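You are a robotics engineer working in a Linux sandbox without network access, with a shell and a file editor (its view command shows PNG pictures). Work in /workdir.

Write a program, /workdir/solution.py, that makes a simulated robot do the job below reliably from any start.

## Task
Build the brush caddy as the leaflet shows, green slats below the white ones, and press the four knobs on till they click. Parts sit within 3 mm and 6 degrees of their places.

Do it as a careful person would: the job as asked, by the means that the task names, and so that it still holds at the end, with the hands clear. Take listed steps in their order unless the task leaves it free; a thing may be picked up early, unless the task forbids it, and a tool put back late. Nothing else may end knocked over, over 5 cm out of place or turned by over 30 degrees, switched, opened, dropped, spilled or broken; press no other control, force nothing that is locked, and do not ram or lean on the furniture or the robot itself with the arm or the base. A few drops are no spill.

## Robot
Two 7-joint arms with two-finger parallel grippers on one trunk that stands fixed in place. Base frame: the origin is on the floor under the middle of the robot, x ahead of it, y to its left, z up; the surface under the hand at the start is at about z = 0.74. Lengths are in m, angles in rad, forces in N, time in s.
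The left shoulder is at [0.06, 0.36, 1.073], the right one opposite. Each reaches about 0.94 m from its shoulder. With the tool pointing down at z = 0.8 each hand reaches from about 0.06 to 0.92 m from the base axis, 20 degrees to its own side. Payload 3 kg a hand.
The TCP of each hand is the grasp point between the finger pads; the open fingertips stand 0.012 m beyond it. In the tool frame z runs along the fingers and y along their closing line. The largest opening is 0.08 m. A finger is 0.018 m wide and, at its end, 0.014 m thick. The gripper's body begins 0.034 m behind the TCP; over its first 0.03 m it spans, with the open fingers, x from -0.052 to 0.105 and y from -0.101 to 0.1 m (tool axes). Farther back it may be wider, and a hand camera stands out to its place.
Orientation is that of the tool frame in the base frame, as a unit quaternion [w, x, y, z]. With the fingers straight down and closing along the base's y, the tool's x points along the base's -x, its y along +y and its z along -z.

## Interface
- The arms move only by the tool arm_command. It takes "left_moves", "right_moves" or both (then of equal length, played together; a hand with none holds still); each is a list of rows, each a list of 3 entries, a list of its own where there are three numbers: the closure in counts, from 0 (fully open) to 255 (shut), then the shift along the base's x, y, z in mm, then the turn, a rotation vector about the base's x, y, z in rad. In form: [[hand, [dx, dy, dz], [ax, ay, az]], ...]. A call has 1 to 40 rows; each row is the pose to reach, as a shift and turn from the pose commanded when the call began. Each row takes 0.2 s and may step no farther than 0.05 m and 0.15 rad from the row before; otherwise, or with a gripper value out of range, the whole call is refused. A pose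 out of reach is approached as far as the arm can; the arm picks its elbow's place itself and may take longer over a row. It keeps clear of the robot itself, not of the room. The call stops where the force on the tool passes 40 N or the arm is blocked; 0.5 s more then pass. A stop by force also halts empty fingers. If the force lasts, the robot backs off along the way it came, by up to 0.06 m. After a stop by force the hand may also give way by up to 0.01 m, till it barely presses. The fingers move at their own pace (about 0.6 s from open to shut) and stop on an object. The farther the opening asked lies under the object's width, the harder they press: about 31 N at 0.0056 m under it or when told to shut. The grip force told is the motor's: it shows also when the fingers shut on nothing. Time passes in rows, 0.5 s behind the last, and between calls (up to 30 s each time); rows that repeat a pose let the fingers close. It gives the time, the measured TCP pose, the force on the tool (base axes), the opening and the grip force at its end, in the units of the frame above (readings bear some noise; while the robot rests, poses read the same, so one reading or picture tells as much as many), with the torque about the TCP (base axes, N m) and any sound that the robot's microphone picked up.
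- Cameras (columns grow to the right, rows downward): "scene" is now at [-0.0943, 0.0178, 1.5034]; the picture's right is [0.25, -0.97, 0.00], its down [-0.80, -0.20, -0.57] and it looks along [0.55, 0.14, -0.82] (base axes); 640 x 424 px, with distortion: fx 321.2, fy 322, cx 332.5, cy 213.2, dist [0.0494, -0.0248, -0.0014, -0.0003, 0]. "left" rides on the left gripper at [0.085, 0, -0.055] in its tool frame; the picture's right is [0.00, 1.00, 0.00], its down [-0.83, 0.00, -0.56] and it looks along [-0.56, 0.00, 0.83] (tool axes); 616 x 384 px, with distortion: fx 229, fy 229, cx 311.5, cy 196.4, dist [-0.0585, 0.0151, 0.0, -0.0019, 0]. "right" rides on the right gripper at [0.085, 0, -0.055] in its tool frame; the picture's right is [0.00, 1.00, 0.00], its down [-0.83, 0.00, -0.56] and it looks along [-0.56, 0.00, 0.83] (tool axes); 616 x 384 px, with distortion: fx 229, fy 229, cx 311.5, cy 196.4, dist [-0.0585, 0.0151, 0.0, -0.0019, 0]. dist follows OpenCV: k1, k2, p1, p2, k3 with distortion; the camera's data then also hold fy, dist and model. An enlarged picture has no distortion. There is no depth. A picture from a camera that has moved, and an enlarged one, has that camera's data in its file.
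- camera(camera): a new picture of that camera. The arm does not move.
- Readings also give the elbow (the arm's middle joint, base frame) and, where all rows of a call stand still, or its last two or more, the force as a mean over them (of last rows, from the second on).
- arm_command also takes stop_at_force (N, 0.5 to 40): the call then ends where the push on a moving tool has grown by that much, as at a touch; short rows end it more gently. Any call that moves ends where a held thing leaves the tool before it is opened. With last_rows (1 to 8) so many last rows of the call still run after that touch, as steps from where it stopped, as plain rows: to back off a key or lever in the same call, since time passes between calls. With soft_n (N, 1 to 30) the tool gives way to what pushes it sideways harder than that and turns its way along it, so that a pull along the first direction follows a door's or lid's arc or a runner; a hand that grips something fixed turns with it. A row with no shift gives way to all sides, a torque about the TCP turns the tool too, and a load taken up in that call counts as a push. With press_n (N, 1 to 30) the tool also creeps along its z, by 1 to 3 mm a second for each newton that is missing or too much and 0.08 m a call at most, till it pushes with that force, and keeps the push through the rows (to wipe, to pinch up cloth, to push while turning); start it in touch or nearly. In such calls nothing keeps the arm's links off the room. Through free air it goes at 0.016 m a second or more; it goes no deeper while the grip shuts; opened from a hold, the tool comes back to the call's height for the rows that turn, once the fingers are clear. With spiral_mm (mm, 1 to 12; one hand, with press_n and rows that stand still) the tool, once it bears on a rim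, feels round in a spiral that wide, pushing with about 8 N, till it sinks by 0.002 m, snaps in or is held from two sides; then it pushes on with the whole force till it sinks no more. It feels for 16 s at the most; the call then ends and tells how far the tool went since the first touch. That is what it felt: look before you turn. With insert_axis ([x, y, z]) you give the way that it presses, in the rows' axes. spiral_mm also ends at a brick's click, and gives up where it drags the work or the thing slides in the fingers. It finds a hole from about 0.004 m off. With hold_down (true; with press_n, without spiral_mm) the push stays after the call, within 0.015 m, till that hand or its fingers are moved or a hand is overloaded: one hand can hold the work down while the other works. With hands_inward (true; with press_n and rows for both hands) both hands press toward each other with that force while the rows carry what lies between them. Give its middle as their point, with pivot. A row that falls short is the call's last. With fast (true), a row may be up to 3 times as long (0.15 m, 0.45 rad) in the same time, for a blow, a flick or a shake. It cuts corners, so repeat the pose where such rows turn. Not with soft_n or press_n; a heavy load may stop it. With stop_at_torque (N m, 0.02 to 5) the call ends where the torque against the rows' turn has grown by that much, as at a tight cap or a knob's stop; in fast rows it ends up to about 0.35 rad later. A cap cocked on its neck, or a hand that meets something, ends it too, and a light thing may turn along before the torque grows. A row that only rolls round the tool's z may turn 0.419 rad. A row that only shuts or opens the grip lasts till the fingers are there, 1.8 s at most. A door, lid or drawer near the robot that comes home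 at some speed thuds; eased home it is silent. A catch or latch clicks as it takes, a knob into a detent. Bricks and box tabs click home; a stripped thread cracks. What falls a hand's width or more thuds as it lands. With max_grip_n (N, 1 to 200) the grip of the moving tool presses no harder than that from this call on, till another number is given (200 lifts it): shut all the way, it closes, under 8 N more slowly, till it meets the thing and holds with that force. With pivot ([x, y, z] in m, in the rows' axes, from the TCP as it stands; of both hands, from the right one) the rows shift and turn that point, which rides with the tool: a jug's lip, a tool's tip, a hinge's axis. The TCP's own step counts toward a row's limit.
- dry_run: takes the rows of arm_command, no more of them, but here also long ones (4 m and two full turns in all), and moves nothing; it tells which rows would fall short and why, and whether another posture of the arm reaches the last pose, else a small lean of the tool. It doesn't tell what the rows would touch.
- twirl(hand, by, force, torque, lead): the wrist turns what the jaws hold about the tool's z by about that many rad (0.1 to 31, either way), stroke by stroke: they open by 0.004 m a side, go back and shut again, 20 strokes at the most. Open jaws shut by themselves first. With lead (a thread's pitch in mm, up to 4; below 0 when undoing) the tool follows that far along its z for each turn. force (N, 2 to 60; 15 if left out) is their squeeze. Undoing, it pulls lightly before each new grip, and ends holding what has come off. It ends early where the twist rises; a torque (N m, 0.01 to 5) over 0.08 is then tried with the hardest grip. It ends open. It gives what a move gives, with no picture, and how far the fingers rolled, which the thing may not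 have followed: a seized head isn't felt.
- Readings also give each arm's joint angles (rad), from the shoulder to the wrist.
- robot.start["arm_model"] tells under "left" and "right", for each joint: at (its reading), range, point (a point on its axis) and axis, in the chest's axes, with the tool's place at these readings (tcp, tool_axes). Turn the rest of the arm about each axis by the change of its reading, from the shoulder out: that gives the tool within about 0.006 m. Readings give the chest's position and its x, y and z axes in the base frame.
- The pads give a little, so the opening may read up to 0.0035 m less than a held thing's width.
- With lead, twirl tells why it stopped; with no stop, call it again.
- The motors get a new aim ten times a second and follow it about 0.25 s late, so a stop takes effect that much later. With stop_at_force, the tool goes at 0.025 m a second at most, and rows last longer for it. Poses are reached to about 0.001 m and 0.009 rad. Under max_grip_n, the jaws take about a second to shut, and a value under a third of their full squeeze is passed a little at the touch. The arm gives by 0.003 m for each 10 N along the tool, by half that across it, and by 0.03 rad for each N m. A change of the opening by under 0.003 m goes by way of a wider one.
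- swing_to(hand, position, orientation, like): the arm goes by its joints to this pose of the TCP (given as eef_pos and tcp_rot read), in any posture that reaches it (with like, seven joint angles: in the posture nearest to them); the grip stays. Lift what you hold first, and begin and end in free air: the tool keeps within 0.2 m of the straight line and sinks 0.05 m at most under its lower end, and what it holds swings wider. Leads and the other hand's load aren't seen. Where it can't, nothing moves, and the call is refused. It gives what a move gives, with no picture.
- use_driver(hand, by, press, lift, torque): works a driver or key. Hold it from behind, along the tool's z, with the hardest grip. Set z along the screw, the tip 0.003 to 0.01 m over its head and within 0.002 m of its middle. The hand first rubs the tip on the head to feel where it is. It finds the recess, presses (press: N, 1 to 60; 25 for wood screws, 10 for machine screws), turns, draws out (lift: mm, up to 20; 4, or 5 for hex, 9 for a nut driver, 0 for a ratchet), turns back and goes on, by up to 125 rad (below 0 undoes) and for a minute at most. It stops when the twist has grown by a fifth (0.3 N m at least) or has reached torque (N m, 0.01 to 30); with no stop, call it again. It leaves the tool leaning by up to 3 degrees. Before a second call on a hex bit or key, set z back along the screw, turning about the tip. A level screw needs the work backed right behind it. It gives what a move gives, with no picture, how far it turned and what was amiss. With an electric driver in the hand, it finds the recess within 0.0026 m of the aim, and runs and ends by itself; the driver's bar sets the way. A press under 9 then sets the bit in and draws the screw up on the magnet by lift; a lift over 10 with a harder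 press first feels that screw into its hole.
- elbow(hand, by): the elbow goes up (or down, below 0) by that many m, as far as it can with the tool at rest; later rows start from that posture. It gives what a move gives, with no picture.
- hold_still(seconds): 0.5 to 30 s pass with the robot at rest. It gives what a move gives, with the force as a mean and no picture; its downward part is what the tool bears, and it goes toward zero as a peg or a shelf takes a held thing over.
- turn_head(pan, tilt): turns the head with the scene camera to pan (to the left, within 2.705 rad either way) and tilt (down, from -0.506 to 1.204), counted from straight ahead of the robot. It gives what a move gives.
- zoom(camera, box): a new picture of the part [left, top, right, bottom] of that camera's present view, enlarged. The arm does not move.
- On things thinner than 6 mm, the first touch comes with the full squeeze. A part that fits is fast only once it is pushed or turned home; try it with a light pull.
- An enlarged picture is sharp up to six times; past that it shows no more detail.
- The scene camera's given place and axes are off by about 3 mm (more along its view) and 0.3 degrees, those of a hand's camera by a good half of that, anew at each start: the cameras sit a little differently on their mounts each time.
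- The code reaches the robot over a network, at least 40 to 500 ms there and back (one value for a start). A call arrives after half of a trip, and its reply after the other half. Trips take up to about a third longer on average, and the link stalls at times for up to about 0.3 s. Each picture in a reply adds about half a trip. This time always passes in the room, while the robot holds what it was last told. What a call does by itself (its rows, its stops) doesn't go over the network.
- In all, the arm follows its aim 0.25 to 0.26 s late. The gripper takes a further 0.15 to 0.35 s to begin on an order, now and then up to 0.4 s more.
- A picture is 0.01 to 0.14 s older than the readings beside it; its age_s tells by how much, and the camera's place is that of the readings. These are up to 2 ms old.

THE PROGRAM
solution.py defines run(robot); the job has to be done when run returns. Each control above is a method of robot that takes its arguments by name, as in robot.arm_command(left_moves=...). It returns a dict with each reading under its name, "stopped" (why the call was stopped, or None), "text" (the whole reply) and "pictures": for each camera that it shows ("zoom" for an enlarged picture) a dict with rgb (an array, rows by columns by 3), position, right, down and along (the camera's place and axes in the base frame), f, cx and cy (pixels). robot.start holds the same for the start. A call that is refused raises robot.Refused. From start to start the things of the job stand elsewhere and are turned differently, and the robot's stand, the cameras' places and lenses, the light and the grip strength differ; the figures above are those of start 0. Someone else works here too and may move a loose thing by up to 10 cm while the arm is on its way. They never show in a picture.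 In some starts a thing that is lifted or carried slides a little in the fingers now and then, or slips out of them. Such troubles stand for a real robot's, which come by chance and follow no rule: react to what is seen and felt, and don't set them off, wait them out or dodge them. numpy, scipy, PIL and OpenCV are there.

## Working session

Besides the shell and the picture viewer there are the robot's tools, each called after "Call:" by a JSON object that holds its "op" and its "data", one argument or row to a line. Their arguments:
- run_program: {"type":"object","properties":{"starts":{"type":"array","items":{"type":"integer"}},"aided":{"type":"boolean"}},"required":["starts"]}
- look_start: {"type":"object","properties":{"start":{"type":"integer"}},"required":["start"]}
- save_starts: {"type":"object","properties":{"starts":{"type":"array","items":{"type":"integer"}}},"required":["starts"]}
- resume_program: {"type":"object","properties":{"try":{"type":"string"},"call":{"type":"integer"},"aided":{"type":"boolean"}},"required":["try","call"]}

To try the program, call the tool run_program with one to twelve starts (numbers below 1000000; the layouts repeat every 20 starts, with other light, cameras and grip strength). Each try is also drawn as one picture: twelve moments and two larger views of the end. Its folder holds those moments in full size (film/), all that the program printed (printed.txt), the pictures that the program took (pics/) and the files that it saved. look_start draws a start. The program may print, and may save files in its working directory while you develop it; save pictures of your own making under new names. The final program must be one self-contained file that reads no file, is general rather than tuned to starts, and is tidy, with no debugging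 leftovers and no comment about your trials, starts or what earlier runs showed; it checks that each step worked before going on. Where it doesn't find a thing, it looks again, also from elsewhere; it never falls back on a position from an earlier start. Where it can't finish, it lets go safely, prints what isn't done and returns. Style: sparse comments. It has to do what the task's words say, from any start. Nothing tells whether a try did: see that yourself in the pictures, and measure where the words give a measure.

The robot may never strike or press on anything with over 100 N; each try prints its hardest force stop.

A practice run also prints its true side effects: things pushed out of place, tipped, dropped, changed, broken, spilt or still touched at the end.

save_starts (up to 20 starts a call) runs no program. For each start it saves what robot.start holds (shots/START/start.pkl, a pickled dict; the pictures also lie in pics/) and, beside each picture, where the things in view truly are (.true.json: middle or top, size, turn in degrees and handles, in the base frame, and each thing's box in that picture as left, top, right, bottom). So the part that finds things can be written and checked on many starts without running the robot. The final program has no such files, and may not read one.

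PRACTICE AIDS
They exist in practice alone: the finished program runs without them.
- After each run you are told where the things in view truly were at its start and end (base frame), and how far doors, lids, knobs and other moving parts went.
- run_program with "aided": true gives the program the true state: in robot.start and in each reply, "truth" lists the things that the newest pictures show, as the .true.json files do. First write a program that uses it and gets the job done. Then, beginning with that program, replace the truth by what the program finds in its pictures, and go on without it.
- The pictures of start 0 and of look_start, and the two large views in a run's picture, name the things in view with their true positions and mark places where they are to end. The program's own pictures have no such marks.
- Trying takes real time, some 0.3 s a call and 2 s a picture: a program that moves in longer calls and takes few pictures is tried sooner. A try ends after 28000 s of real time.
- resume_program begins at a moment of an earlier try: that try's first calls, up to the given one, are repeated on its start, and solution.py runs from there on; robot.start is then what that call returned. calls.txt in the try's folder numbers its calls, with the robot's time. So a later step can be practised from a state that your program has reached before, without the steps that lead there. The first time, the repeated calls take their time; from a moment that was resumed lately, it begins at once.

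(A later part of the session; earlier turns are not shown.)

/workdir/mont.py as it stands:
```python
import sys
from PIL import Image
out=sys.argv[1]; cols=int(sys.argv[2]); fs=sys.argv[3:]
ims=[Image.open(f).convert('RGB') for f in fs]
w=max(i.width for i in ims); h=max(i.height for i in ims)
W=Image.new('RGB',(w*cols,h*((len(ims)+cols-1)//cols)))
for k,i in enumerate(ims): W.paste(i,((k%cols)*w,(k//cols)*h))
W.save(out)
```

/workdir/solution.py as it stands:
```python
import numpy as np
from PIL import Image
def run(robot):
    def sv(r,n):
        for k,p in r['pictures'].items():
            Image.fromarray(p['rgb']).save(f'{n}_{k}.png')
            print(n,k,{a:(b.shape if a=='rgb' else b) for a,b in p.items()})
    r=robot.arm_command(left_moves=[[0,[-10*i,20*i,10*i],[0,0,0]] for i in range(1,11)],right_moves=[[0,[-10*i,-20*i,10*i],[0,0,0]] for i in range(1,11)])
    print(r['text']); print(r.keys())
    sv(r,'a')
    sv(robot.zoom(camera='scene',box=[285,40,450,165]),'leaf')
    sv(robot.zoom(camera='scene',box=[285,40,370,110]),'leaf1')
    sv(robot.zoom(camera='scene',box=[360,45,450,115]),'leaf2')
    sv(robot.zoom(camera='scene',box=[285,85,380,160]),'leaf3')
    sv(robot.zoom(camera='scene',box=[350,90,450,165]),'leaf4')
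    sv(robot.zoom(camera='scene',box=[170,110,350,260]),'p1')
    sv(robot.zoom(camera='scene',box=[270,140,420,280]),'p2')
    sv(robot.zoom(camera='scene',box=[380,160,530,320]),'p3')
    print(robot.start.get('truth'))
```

View /workdir/pics/m.png

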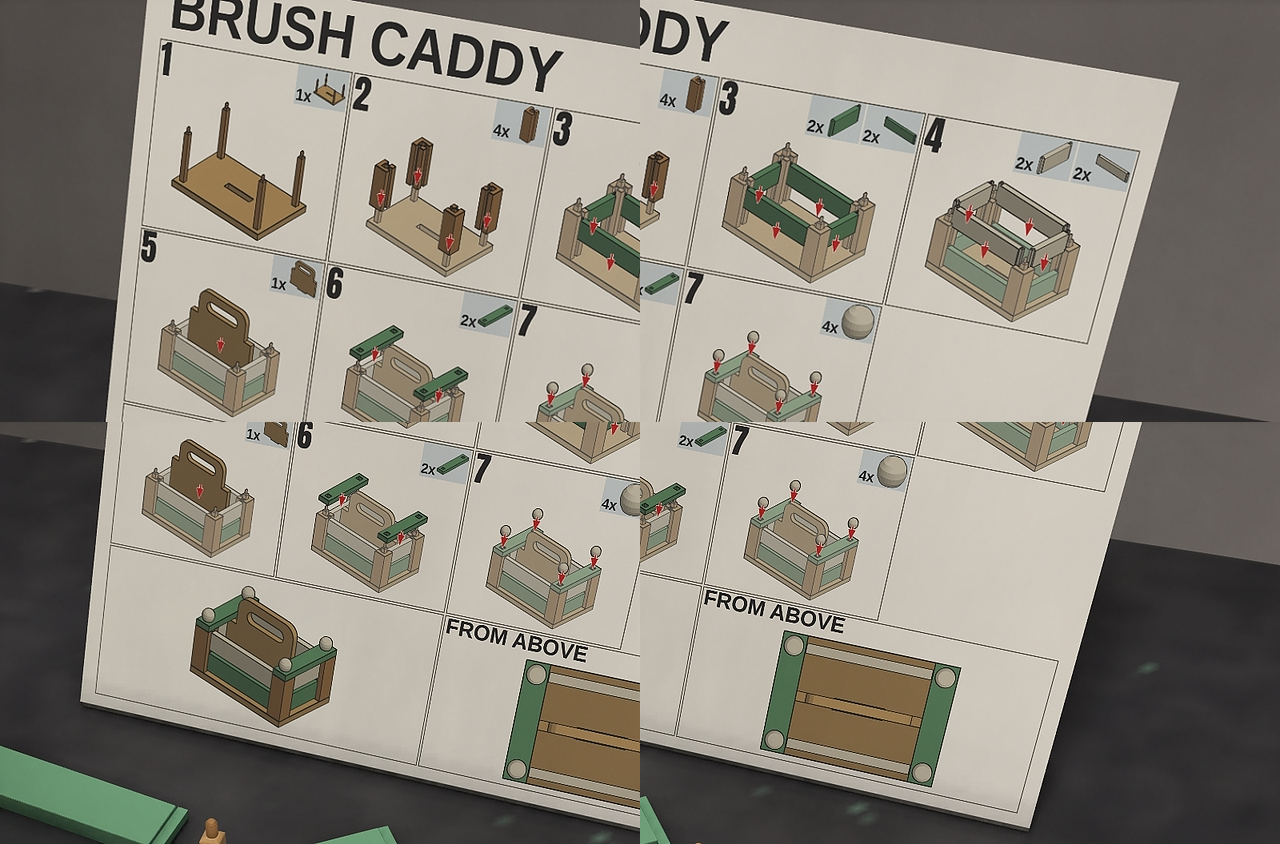

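View /workdir/pics/m2.png

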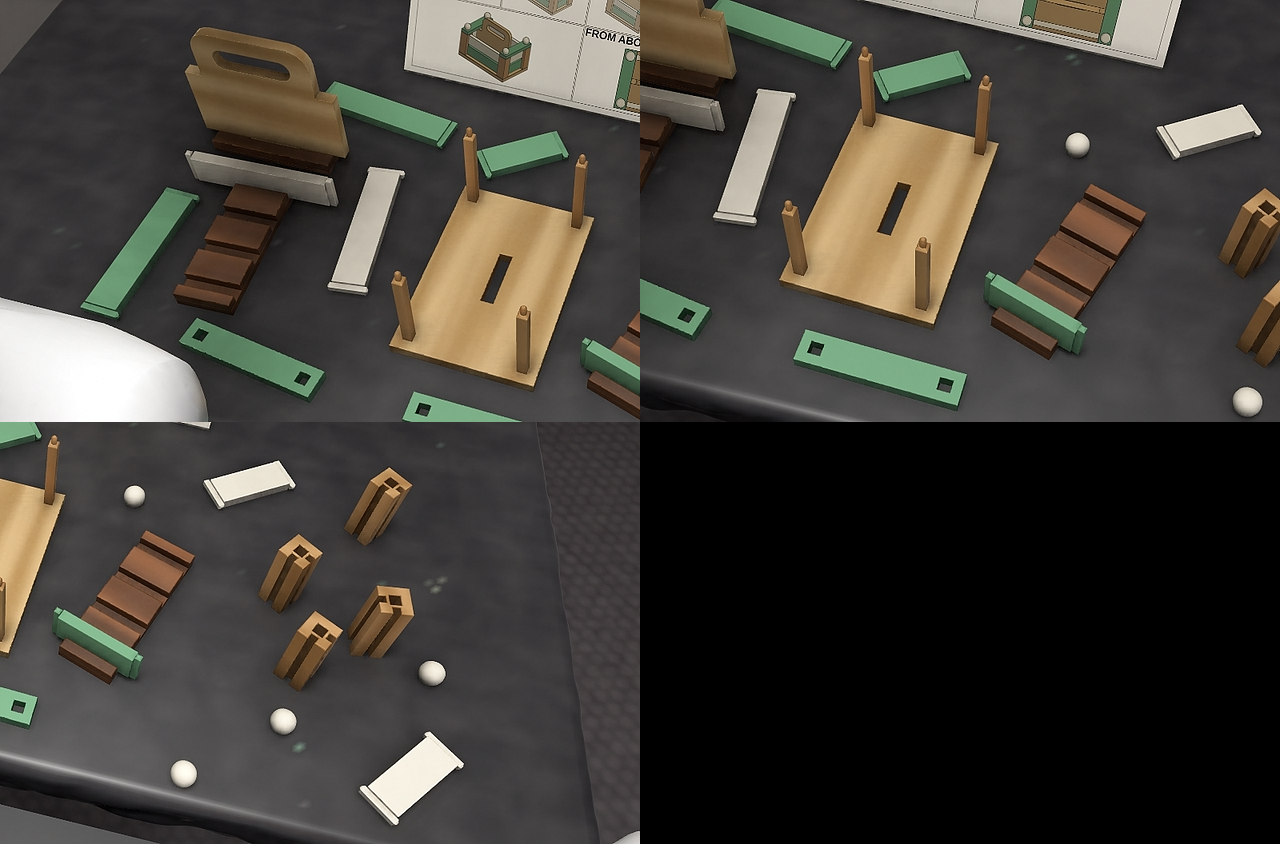

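View /workdir/pics/ov0.png

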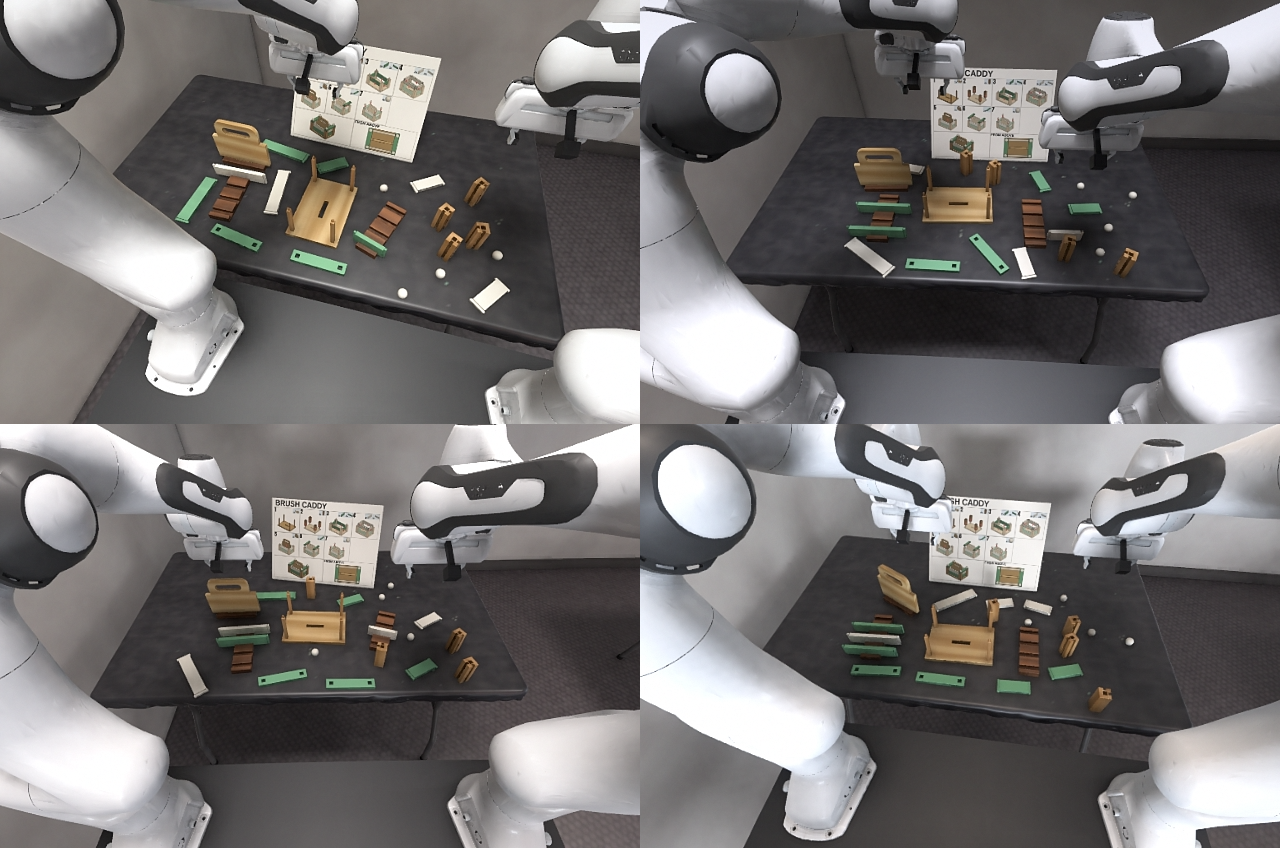

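View /workdir/pics/ov4.png

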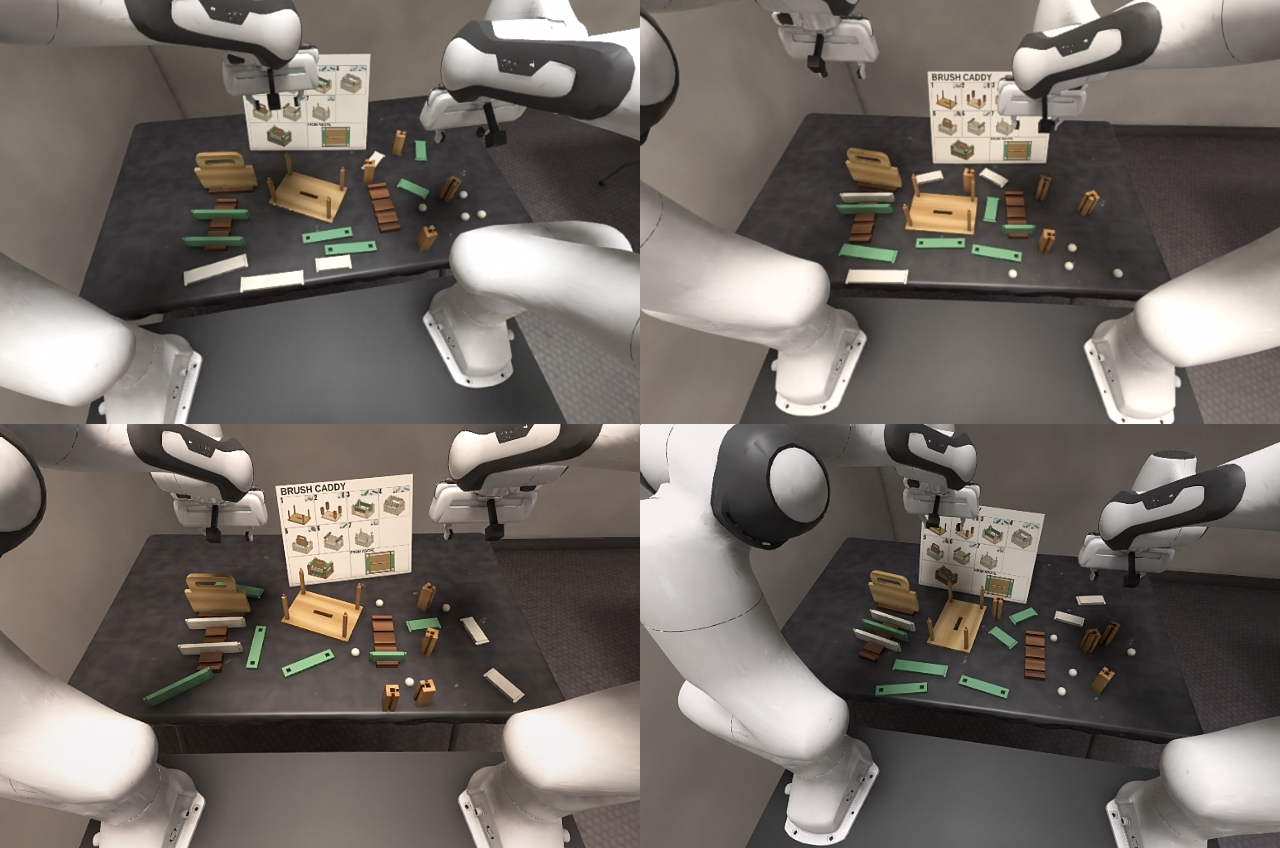

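```bash
cd /workdir; python3 - <<'E'
import json,pickle
import numpy as np
for s in range(20):
    th={}
    for c in ['scene','left','right']:
        for t in json.load(open(f'shots/{s}/pics/000_{c}.true.json'))['things']:
            th[(t['name'],tuple(t['centre']))]=t
    st=pickle.load(open(f'shots/{s}/start.pkl','rb'))
    print('==',s,len(th),st['head pan, tilt'],np.round(st['pictures']['scene']['position'],3),st['left_eef_pos'],st['right_eef_pos'])
    o=''
    for k in sorted(th):
        t=th[k]; n={'caddy floor':'F','grooved post':'P','long slat':'L','short slat':'S','handle board':'H','top rail':'R'}.get(t['name'],t['name'])
        o+=f"{n}({t['centre'][0]*1000:.0f},{t['centre'][1]*1000:.0f},{t['foot_top_z'][0]*1000-740:.0f};{t['yaw']:.0f}{'f' if t['tilt']>45 else ''}) "
    print(o)
E
```

```text
== 0 16 [0.25, 0.963] [-0.094  0.018  1.503] [0.5507, 0.2184, 1.0463] [0.4725, -0.2578, 1.0577]
F(423,174,0;-4) P(365,-172,0;149) P(416,-240,0;97) P(452,-151,0;143) P(564,-238,0;140) H(546,463,5;-92) L(371,542,0;-4f) L(456,325,0;5f) L(479,450,4;-90) L(622,360,0;-101f) S(278,-281,0;-41f) S(335,26,4;-111) S(596,-108,0;-57f) S(599,192,0;123f) R(260,143,0;-3) R(277,378,0;170) 
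== 1 16 [0.04, 0.848] [-0.086  0.003  1.512] [0.6705, 0.1538, 1.1064] [0.5061, -0.2155, 1.0419]
F(625,76,0;-88) P(405,-376,0;61) P(445,-231,0;168) P(741,-36,0;-144) P(786,60,0;-138) H(700,320,5;-87) L(418,309,0;-125f) L(491,300,4;-90) L(583,300,4;-90) L(796,293,0;-101f) S(417,-119,0;-166f) S(507,-239,0;91) S(626,-321,0;-85f) S(746,-192,0;-161f) R(397,129,0;-1) R(443,-21,0;128) 
== 2 16 [-0.024, 0.859] [-0.086 -0.002  1.511] [0.6397, 0.2804, 0.988] [0.4696, -0.2415, 1.0891]
F(622,46,0;87) P(404,-406,0;109) P(466,-162,0;-15) P(517,-409,0;119) P(793,63,0;-95) H(699,333,5;-88) L(429,418,0;35f) L(546,279,4;-85) L(591,283,4;-85) L(788,208,0;92f) S(436,-291,0;118f) S(573,-184,4;-108) S(645,-360,0;120f) S(757,-87,0;-68f) R(385,-65,0;0) R(411,140,0;12) 
== 3 16 [0.124, 0.916] [-0.09   0.009  1.507] [0.5815, 0.2466, 1.0435] [0.577, -0.2671, 1.0103]
F(462,116,0;-88) P(295,-290,0;-93) P(471,-222,0;117) P(544,-236,0;-162) P(587,22,0;-65) H(612,359,5;-118) L(385,390,4;-87) L(431,392,4;-87) L(477,395,4;-87) L(657,167,0;127f) S(325,-62,0;92f) S(397,-216,0;107f) S(658,-137,0;-105f) S(660,2,0;104f) R(322,157,0;180) R(327,356,0;5) 
== 4 16 [-0.157, 0.977] [-0.094 -0.011  1.502] [0.5252, 0.02, 1.0712] [0.3609, -0.3696, 1.0639]
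F(492,-29,0;-120) P(263,-335,0;-86) P(419,-465,0;124) P(531,-234,0;-15) P(646,-368,0;-115) H(567,216,5;-95) L(222,99,0;88f) L(280,248,0;-80f) L(357,251,4;-99) L(448,237,4;-99) S(246,-70,0;-92f) S(467,-371,0;-132f) S(604,-270,0;137f) S(632,-452,0;164f) R(284,-126,0;-3) R(336,-67,0;-179) 
== 5 16 [0.035, 0.953] [-0.092  0.003  1.504] [0.5931, 0.3469, 1.1209] [0.5251, -0.1376, 1.037]
F(444,115,0;-93) P(330,-198,0;172) P(474,-346,0;111) P(533,-211,0;160) P(556,35,0;-101) H(559,350,5;-99) L(221,276,0;-89f) L(292,319,0;83f) L(438,360,4;-87) L(484,363,4;-87) S(379,-124,4;-88) S(466,-42,0;-7f) S(598,181,0;109f) S(608,-52,0;-125f) R(305,-57,0;-9) R(332,111,0;2) 
== 6 16 [0.0, 0.915] [-0.089  0.     1.507] [0.6077, 0.2494, 1.0131] [0.5461, -0.3149, 1.0584]
F(581,25,0;68) P(278,-143,0;179) P(290,-228,0;6) P(447,-269,0;69) P(619,-293,0;-135) H(594,334,5;-91) L(327,386,0;-57) L(444,333,4;-87) L(535,337,4;-87) L(694,305,0;77f) S(333,-449,0;-145f) S(411,-154,4;-91) S(515,-423,0;-166f) S(539,-278,0;-82f) R(404,63,0;-155) R(461,213,0;-93) 
== 7 16 [0.14, 0.904] [-0.09   0.01   1.508] [0.66, 0.2052, 1.0463] [0.5471, -0.2633, 1.0045]
F(552,156,0;-9) P(369,-286,0;-36) P(510,-269,0;108) P(548,-332,0;63) P(615,28,0;176) H(601,387,5;-99) L(361,241,0;89f) L(433,397,4;-104) L(477,386,4;-104) L(522,375,4;-104) S(515,-1,0;-127f) S(622,-64,0;125f) S(630,-223,0;-104f) S(734,-305,0;100f) R(283,276,0;12) R(323,41,0;-11) 
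== 8 16 [0.056, 0.946] [-0.091  0.004  1.505] [0.6735, 0.1308, 1.0972] [0.4662, -0.274, 1.1362]
F(476,102,0;-84) P(258,-268,0;-1) P(491,-401,0;64) P(565,-299,0;-126) P(732,-131,0;69) H(554,336,5;-91) L(286,308,0;168f) L(389,358,4;-92) L(435,357,4;-92) L(481,355,4;-92) S(267,-115,0;18f) S(411,-382,0;81f) S(457,-225,0;81f) S(612,-127,0;166f) R(275,8,0;0) R(320,172,0;-153) 
== 9 16 [0.066, 0.949] [-0.091  0.005  1.504] [0.6007, 0.0334, 1.0451] [0.4102, -0.3439, 1.0546]
F(468,-25,0;0) P(228,-75,0;91) P(278,-373,0;12) P(496,-428,0;87) P(504,-249,0;-67) H(567,311,5;-81) L(260,344,0;40f) L(350,292,4;-90) L(488,292,4;-90) L(495,128,0;-25f) S(268,-169,0;103f) S(313,-441,0;166f) S(419,-348,0;6f) S(577,-173,0;102f) R(248,179,0;-8) R(316,-25,0;8) 
== 10 16 [-0.192, 0.935] [-0.092 -0.014  1.505] [0.3325, 0.0473, 1.125] [0.4171, -0.3951, 1.0528]
F(518,-65,0;-99) P(363,-198,0;3) P(431,-414,0;28) P(491,-552,0;75) P(681,-197,0;-42) H(650,248,5;-95) L(362,210,0;-119f) L(445,160,4;-90) L(537,160,4;-90) L(583,160,4;-90) S(373,-99,0;110f) S(404,-333,0;-10f) S(582,-330,0;-180f) S(689,-344,0;-90f) R(375,42,0;0) R(665,-7,0;-162) 
== 11 16 [0.017, 0.895] [-8.800e-02  1.000e-03  1.508e+00] [0.5177, 0.2711, 1.0963] [0.6318, -0.2343, 1.091]
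F(550,50,0;-90) P(342,-311,0;145) P(408,-278,0;63) P(662,-34,0;-89) P(729,-280,0;109) H(661,346,5;-86) L(379,339,0;46f) L(492,302,4;-87) L(538,304,4;-87) L(695,88,0;97f) S(358,-147,0;48f) S(432,133,0;-62f) S(534,-163,4;-87) S(598,-381,0;38f) R(359,142,0;176) R(390,-20,0;70) 
== 12 16 [0.049, 0.902] [-0.089  0.004  1.508] [0.5703, 0.2869, 1.0632] [0.6142, -0.2257, 1.0882]
F(546,96,0;-89) P(550,-217,0;46) P(669,11,0;48) P(705,-74,0;90) P(725,-136,0;135) H(654,374,5;-83) L(354,284,0;-74f) L(443,337,4;-75) L(487,349,4;-75) L(670,158,0;-95f) S(322,-307,0;-66f) S(370,-196,0;-169f) S(378,137,0;-95f) S(430,-331,0;-112f) R(368,-11,0;162) R(440,99,0;0) 
== 13 16 [0.068, 0.911] [-0.089  0.005  1.507] [0.509, 0.2457, 0.9931] [0.5882, -0.2987, 1.071]
F(479,152,0;11) P(322,-263,0;130) P(393,-283,0;-87) P(535,9,0;134) P(628,-300,0;-69) H(653,247,5;-91) L(397,377,4;-71) L(441,392,4;-71) L(484,407,4;-71) L(528,422,4;-71) S(275,60,0;-91f) S(356,-390,0;-72f) S(419,-200,0;-165f) S(648,-33,0;64f) R(314,301,0;173) R(325,8,0;0) 
== 14 16 [-0.068, 0.927] [-0.09  -0.005  1.506] [0.5895, 0.1137, 1.0747] [0.5852, -0.3402, 1.0582]
F(573,60,0;-117) P(350,-241,0;-179) P(417,11,0;-178) P(588,-311,0;-43) P(727,-412,0;-103) H(686,305,5;-84) L(326,191,0;100f) L(407,293,4;-90) L(499,294,4;-90) L(545,294,4;-90) S(338,-354,0;135f) S(399,-139,4;-96) S(450,-249,0;-16f) S(730,-294,0;-67f) R(268,236,0;179) R(318,13,0;-11) 
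== 15 16 [-0.035, 0.89] [-0.088 -0.003  1.509] [0.5887, 0.3471, 1.1083] [0.65, -0.2351, 1.1367]
F(561,122,0;-96) P(573,-261,0;62) P(581,-196,0;50) P(756,-239,0;-30) P(772,-302,0;59) H(673,358,5;-97) L(364,302,0;97f) L(460,381,4;-88) L(506,383,4;-88) L(724,160,0;-94f) S(416,-355,0;26f) S(436,-18,0;-84f) S(487,-105,4;-90) S(662,-124,0;-105f) R(368,21,0;174) R(433,-201,0;99) 
== 16 16 [-0.115, 0.913] [-0.09  -0.009  1.507] [0.5281, 0.0943, 1.0697] [0.6221, -0.3079, 1.103]
F(550,0,0;-90) P(354,-349,0;-140) P(406,-287,0;88) P(659,-327,0;145) P(705,-254,0;-30) H(645,253,5;-95) L(382,296,0;-133) L(487,250,4;-90) L(579,250,4;-90) L(768,244,0;91f) S(540,-286,0;-166f) S(653,-430,0;-50f) S(695,-89,0;127f) S(704,92,0;-96f) R(366,-143,0;-21) R(437,108,0;-5) 
== 17 16 [-0.007, 0.972] [-0.093 -0.     1.503] [0.677, 0.1712, 1.0517] [0.605, -0.2954, 1.0406]
F(502,125,0;-78) P(300,-272,0;57) P(321,-14,0;74) P(486,-191,0;133) P(527,-283,0;-4) H(552,365,5;-94) L(321,226,0;-91f) L(385,385,4;-104) L(430,374,4;-104) L(475,363,4;-104) S(256,-199,0;10f) S(387,-255,0;123f) S(416,-32,0;-1f) S(608,-134,0;80f) R(257,-9,0;-180) R(268,221,0;-10) 
== 18 16 [0.047, 0.853] [-0.086  0.004  1.512] [0.5388, 0.2019, 1.0851] [0.5955, -0.3522, 1.047]
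F(678,51,0;-125) P(490,-445,0;52) P(519,-73,0;72) P(653,-295,0;-119) P(892,-268,0;58) H(719,301,5;-99) L(431,354,0;-111f) L(508,332,4;-95) L(599,325,4;-95) L(645,321,4;-95) S(354,-163,0;-79f) S(466,-271,0;-74f) S(570,-315,0;99f) S(699,-231,0;-2f) R(436,-48,0;2) R(461,107,0;122) 
== 19 16 [0.035, 0.909] [-0.089  0.003  1.507] [0.4901, 0.2571, 1.0454] [0.4946, -0.1428, 1.0836]
F(500,100,0;-90) P(330,-211,0;-25) P(342,19,0;147) P(418,-437,0;-162) P(434,-276,0;-37) H(605,350,5;-90) L(344,394,0;73) L(442,378,4;-80) L(490,238,0;177f) L(675,336,0;94f) S(420,-113,4;-88) S(590,-162,0;-141f) S(657,19,0;-100f) S(667,-295,0;-47f) R(320,-101,0;0) R(362,212,0;-11) 
```

```bash
cd /workdir; mkdir -p dev; cat > dev/xlib.py <<'E'
import numpy as np, pickle, time
from PIL import Image
from scipy.spatial.transform import Rotation as Rot
DOWN=np.array([[-1.,0,0],[0,1,0],[0,0,-1]])
def Rz(a): return Rot.from_rotvec([0,0,a]).as_matrix()
def Ry(a): return Rot.from_rotvec([0,a,0]).as_matrix()
def Rx(a): return Rot.from_rotvec([a,0,0]).as_matrix()
def qm(q): return Rot.from_quat([q[1],q[2],q[3],q[0]]).as_matrix()
def mq(R):
    q=Rot.from_matrix(R).as_quat(); return [float(q[3]),float(q[0]),float(q[1]),float(q[2])]
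CAM=np.array([0.085,0,-0.055])
class X:
    def __init__(s,robot):
        s.robot=robot; s.r=robot.start; s.g={'left':0,'right':0}; s.n=0
    def pose(s,h): return np.array(s.r[h+'_eef_pos']),qm(s.r[h+'_tcp_rot'])
    def move(s,h,p=None,R=None,g=None,step=0.04,hold=0,**kw):
        p0,R0=s.pose(h)
        p=p0 if p is None else np.array(p,float); R=R0 if R is None else R
        if g is not None: s.g[h]=g
        d=p-p0; w=Rot.from_matrix(R@R0.T).as_rotvec()
        n=int(max(1,np.ceil(np.linalg.norm(d)/step),np.ceil(np.linalg.norm(w)/0.14)))
        rows=[[s.g[h],list(map(float,d*1000*min(i,n)/n)),list(map(float,w*min(i,n)/n))] for i in range(1,n+1+hold)]
        s.r=s.robot.arm_command(**{h+'_moves':rows},**kw)
        p1,R1=s.pose(h)
        print('move',h,'t',s.r['clock'],'err',np.round((p1-p)*1000,1),np.round(Rot.from_matrix(R1@R.T).as_rotvec(),3),'F',s.r[h+'_wrist_force'],'w',s.r[h+'_grip_width'],s.r['stopped'])
        return s.r
    def save(s,name,r):
        p=list(r['pictures'].values())[0]
        Image.fromarray(p['rgb']).save(name+'.png')
        pickle.dump({'pic':p,'read':{k:v for k,v in r.items() if k!='pictures'},'last':{k:v for k,v in s.r.items() if k!='pictures'}},open(name+'.pkl','wb'))
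    def zoomat(s,name,cam,P,half):
        if cam=='scene': c=s.scene
        else:
            p,R=s.pose(cam)
            c=dict(position=p+R@CAM,right=R@[0,1,0],down=R@[-.8264,0,-.5631],along=R@[-.5631,0,.8264],f=229,cx=311.5,cy=196.4)
        d=np.array(P)-c['position']; z=d@c['along']
        u=c['cx']+c['f']*(d@c['right'])/z; v=c['cy']+c['f']*(d@c['down'])/z; hh=c['f']*half/z
        W,H=(640,424) if cam=='scene' else (616,384)
        a=hh*W/H
        box=[int(max(0,u-a)),int(max(0,v-hh)),int(min(W,u+a)),int(min(H,v+hh))]
        r=s.robot.zoom(camera=cam,box=box); s.save(name,r); print(name,box,r['pictures']['zoom']['f'])
    def lookpose(s,P,dist,yaw,elev):
        # camera at dist from P, looking along heading yaw, elev below the horizon
        R=Rz(yaw)@Ry(elev-np.arcsin(.8264))@DOWN
        al=R@[-.5631,0,.8264]
        return np.array(P)-al*dist-R@CAM,R
E
cat > dev/e1.py <<'E'
def run(robot):
    x=X(robot); x.scene=robot.start['pictures']['scene']
    x.move('left',[0.35,0.45,1.15],DOWN)
    d=np.radians
    def look(h,name,P,dist,yaw,elev,half):
        p,R=x.lookpose(P,dist,d(yaw),d(elev))
        x.move(h,p,R,hold=2); x.zoomat(name,h,P,half)
    P=[0.416,-0.24,0.825]
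    look('right','post_top',P,0.17,0,90,0.025)
    look('right','post_top2',[0.452,-0.151,0.825],0.17,0,90,0.025)
    look('right','post_o1',[0.452,-0.151,0.80],0.2,0,56,0.04)
    look('right','post_o2',[0.452,-0.151,0.80],0.2,60,56,0.04)
    look('right','ss_top',[0.278,-0.281,0.752],0.22,49,90,0.04)
    look('right','ss_o1',[0.278,-0.281,0.746],0.22,49,56,0.04)
    look('right','ss_o2',[0.278,-0.281,0.746],0.22,-41,56,0.04)
    look('right','ssup_top',[0.335,0.026,0.786],0.22,-21,90,0.04)
    look('right','ssup_o',[0.335,0.026,0.77],0.25,-21,56,0.04)
    look('right','rack_top',[0.41,-0.01,0.75],0.3,69,90,0.07)
    look('right','rack_o',[0.41,-0.01,0.75],0.3,69,50,0.07)
    x.move('right',[0.35,-0.4,1.15],DOWN)
    look('left','floor_top',[0.423,0.174,0.752],0.32,-94,90,0.11)
    look('left','floor_o',[0.423,0.174,0.79],0.32,-94,56,0.11)
    look('left','peg_o',[0.335,0.238,0.85],0.16,-50,50,0.02)
    look('left','peg_top',[0.335,0.238,0.85],0.16,-4,90,0.02)
    look('left','rail_top',[0.277,0.378,0.752],0.25,-10,90,0.055)
    look('left','rail_o',[0.277,0.378,0.752],0.25,-10,56,0.055)
    look('left','ls_top',[0.371,0.542,0.752],0.25,-94,90,0.06)
    look('left','handle_o',[0.546,0.463,0.82],0.3,0,40,0.1)
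    look('left','handle_top',[0.546,0.463,0.85],0.25,0,90,0.07)
E
cat dev/xlib.py dev/e1.py > solution.py
```

```text
(no output)
```

Call:
{"op": "run_program", "data": {
  "starts": [0],
  "aided": true
}}

```text
start 0: the program ran to its end; ended at 67 s after 42 calls; force stops 0; side effects: none; picture: runs/004_start0/film.png
truly, at the start (base frame, m): caddy floor middle [0.423, 0.174, 0.799], turned -4.0 degrees; grooved post middle [0.416, -0.24, 0.782], turned 97.0 degrees; grooved post middle [0.564, -0.238, 0.782], turned 140.0 degrees; grooved post middle [0.452, -0.151, 0.782], turned 143.0 degrees; grooved post middle [0.365, -0.172, 0.782], turned 149.0 degrees; long slat middle [0.371, 0.542, 0.746], turned -4.0 degrees; long slat middle [0.622, 0.36, 0.746], turned -101.0 degrees; long slat middle [0.479, 0.45, 0.765], turned -90.0 degrees; long slat middle [0.456, 0.325, 0.746], turned 5.0 degrees; short slat middle [0.335, 0.026, 0.765], turned -111.0 degrees; short slat middle [0.599, 0.192, 0.746], turned 123.0 degrees; short slat middle [0.596, -0.108, 0.746], turned -57.0 degrees; short slat middle [0.278, -0.281, 0.746], turned -41.0 degrees; handle board middle [0.546, 0.463, 0.821], turned -92.0 degrees; top rail middle [0.277, 0.378, 0.746], turned 170.0 degrees; top rail middle [0.26, 0.143, 0.746], turned -3.0 degrees
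truly, at the end (base frame, m): caddy floor middle [0.423, 0.174, 0.799], turned -4.0 degrees; grooved post middle [0.416, -0.24, 0.782], turned 97.0 degrees; grooved post middle [0.564, -0.238, 0.782], turned 140.0 degrees; grooved post middle [0.452, -0.151, 0.782], turned 143.0 degrees; grooved post middle [0.365, -0.172, 0.782], turned 149.0 degrees; long slat middle [0.371, 0.542, 0.746], turned -4.0 degrees; long slat middle [0.622, 0.36, 0.746], turned -101.0 degrees; long slat middle [0.479, 0.45, 0.765], turned -90.0 degrees; long slat middle [0.456, 0.325, 0.746], turned 5.0 degrees; short slat middle [0.335, 0.026, 0.765], turned -111.0 degrees; short slat middle [0.599, 0.192, 0.746], turned 123.0 degrees; short slat middle [0.596, -0.108, 0.746], turned -57.0 degrees; short slat middle [0.278, -0.281, 0.746], turned -41.0 degrees; handle board middle [0.546, 0.463, 0.821], turned -92.0 degrees; top rail middle [0.277, 0.378, 0.746], turned 170.0 degrees; top rail middle [0.26, 0.143, 0.746], turned -3.0 degrees
1] F [-0.2, -0.3, -0.3] w 0.0801 None
post_top2 [257, 162, 366, 230] 1288.8
move right t 9.4 err [-1.4 -1.   1. ] [ 0.002 -0.001 -0.006] F [0.9, 0.6, -0.5] w 0.0801 None
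post_o1 [239, 151, 385, 242] 958.2
move right t 12.7 err [ 0.2 -0.   1.1] [0.    0.    0.002] F [0.2, 0.7, 0.8] w 0.0801 None
post_o2 [238, 150, 384, 241] 958.2
move right t 15.3 err [ 0.9 -0.7 -1.1] [-0.002 -0.005  0.007] F [0.0, -0.8, -0.2] w 0.0801 None
ss_top [246, 154, 380, 237] 1045.4
move right t 19.7 err [18.3 20.9  1.6] [-0.163  0.144  0.   ] F [-0.8, -0.1, -0.4] w 0.0801 None
ss_o1 [243, 156, 379, 240] 1030.0
move right t 21.7 err [ 17.2 -23.1   1.9] [-0.006  0.175  1.107] F [-0.4, -0.5, 0.3] w 0.0801 None
ss_o2 [240, 147, 377, 233] 1016.4
move right t 25.0 err [ 2.4  0.9 -1.3] [-0.002  0.001  0.003] F [-0.1, 0.1, -0.4] w 0.0801 None
ssup_top [243, 152, 377, 236] 1041.4
move right t 28.2 err [-2.3 -1.1  1.1] [0.006 0.002 0.   ] F [-0.7, 0.1, -0.1] w 0.0801 None
ssup_o [254, 161, 370, 234] 1200.6
move right t 32.2 err [ 0.4  1.  -0.1] [ 0.002 -0.004 -0.003] F [0.4, 0.4, 0.1] w 0.0801 None
rack_top [226, 141, 397, 248] 814.0
move right t 34.8 err [-0.2  0.7 -1.5] [-0.002 -0.001  0.003] F [-0.2, 0.2, 1.1] w 0.0801 None
rack_o [225, 143, 397, 250] 811.1
move right t 38.2 err [ 0.  -0.4  2.7] [ 0.002 -0.004 -0.002] F [0.5, 0.4, 0.2] w 0.0801 None
move left t 42.0 err [ 0.5 -2.1 -0.5] [ 0.002  0.001 -0.001] F [1.0, 0.0, -0.2] w 0.0799 None
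floor_top [184, 116, 437, 274] 543.9
move left t 44.6 err [ 0.2  1.5 -0.7] [-0.003 -0.001  0.003] F [0.0, -0.1, 0.9] w 0.0799 None
floor_o [184, 118, 437, 275] 544.8
move left t 47.9 err [-0.1  1.8 -1.1] [-0.001  0.001 -0.005] F [-1.1, 0.4, -0.5] w 0.0799 None
peg_o [264, 170, 356, 227] 1528.1
move left t 51.1 err [ 1.  -1.3  1.8] [ 0.001  0.001 -0.002] F [-0.4, -1.0, -0.7] w 0.0799 None
peg_top [267, 166, 358, 223] 1540.0
move left t 53.5 err [ 0.4 -0.2  1.2] [0.002 0.003 0.004] F [0.3, -0.3, -0.1] w 0.0799 None
rail_top [231, 146, 391, 246] 872.0
move left t 55.5 err [42.5 -8.7  1.3] [ 0.053  0.265 -0.001] F [0.1, -0.5, 0.4] w 0.0799 None
rail_o [228, 145, 395, 249] 835.8
move left t 59.3 err [-0.7  0.2 -0.1] [0.003 0.004 0.009] F [-0.3, 0.5, -0.8] w 0.0799 None
ls_top [224, 141, 401, 251] 787.4
move left t 63.6 err [0.6 2.1 1.5] [ 0.001 -0.002 -0.006] F [0.4, -0.2, 0.0] w 0.0799 None
handle_o [188, 118, 432, 271] 562.7
move left t 66.6 err [-0.9 -0.6 -1.3] [0.004 0.003 0.001] F [-0.4, -0.2, 0.2] w 0.0799 None
handle_top [208, 133, 414, 262] 671.5
```

```bash
cd /workdir; d=runs/004_start0; python3 mont.py pics/m.png 2 $d/post_top.png $d/post_top2.png $d/post_o1.png $d/post_o2.png $d/peg_o.png $d/peg_top.png; python3 mont.py pics/m2.png 2 $d/ss_top.png $d/ss_o1.png $d/ssup_top.png $d/ssup_o.png $d/rack_top.png $d/rack_o.png;  python3 mont.py pics/m3.png 2 $d/floor_top.png $d/floor_o.png $d/rail_top.png $d/ls_top.png $d/handle_o.png $d/handle_top.png
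```

```text
(no output)
```

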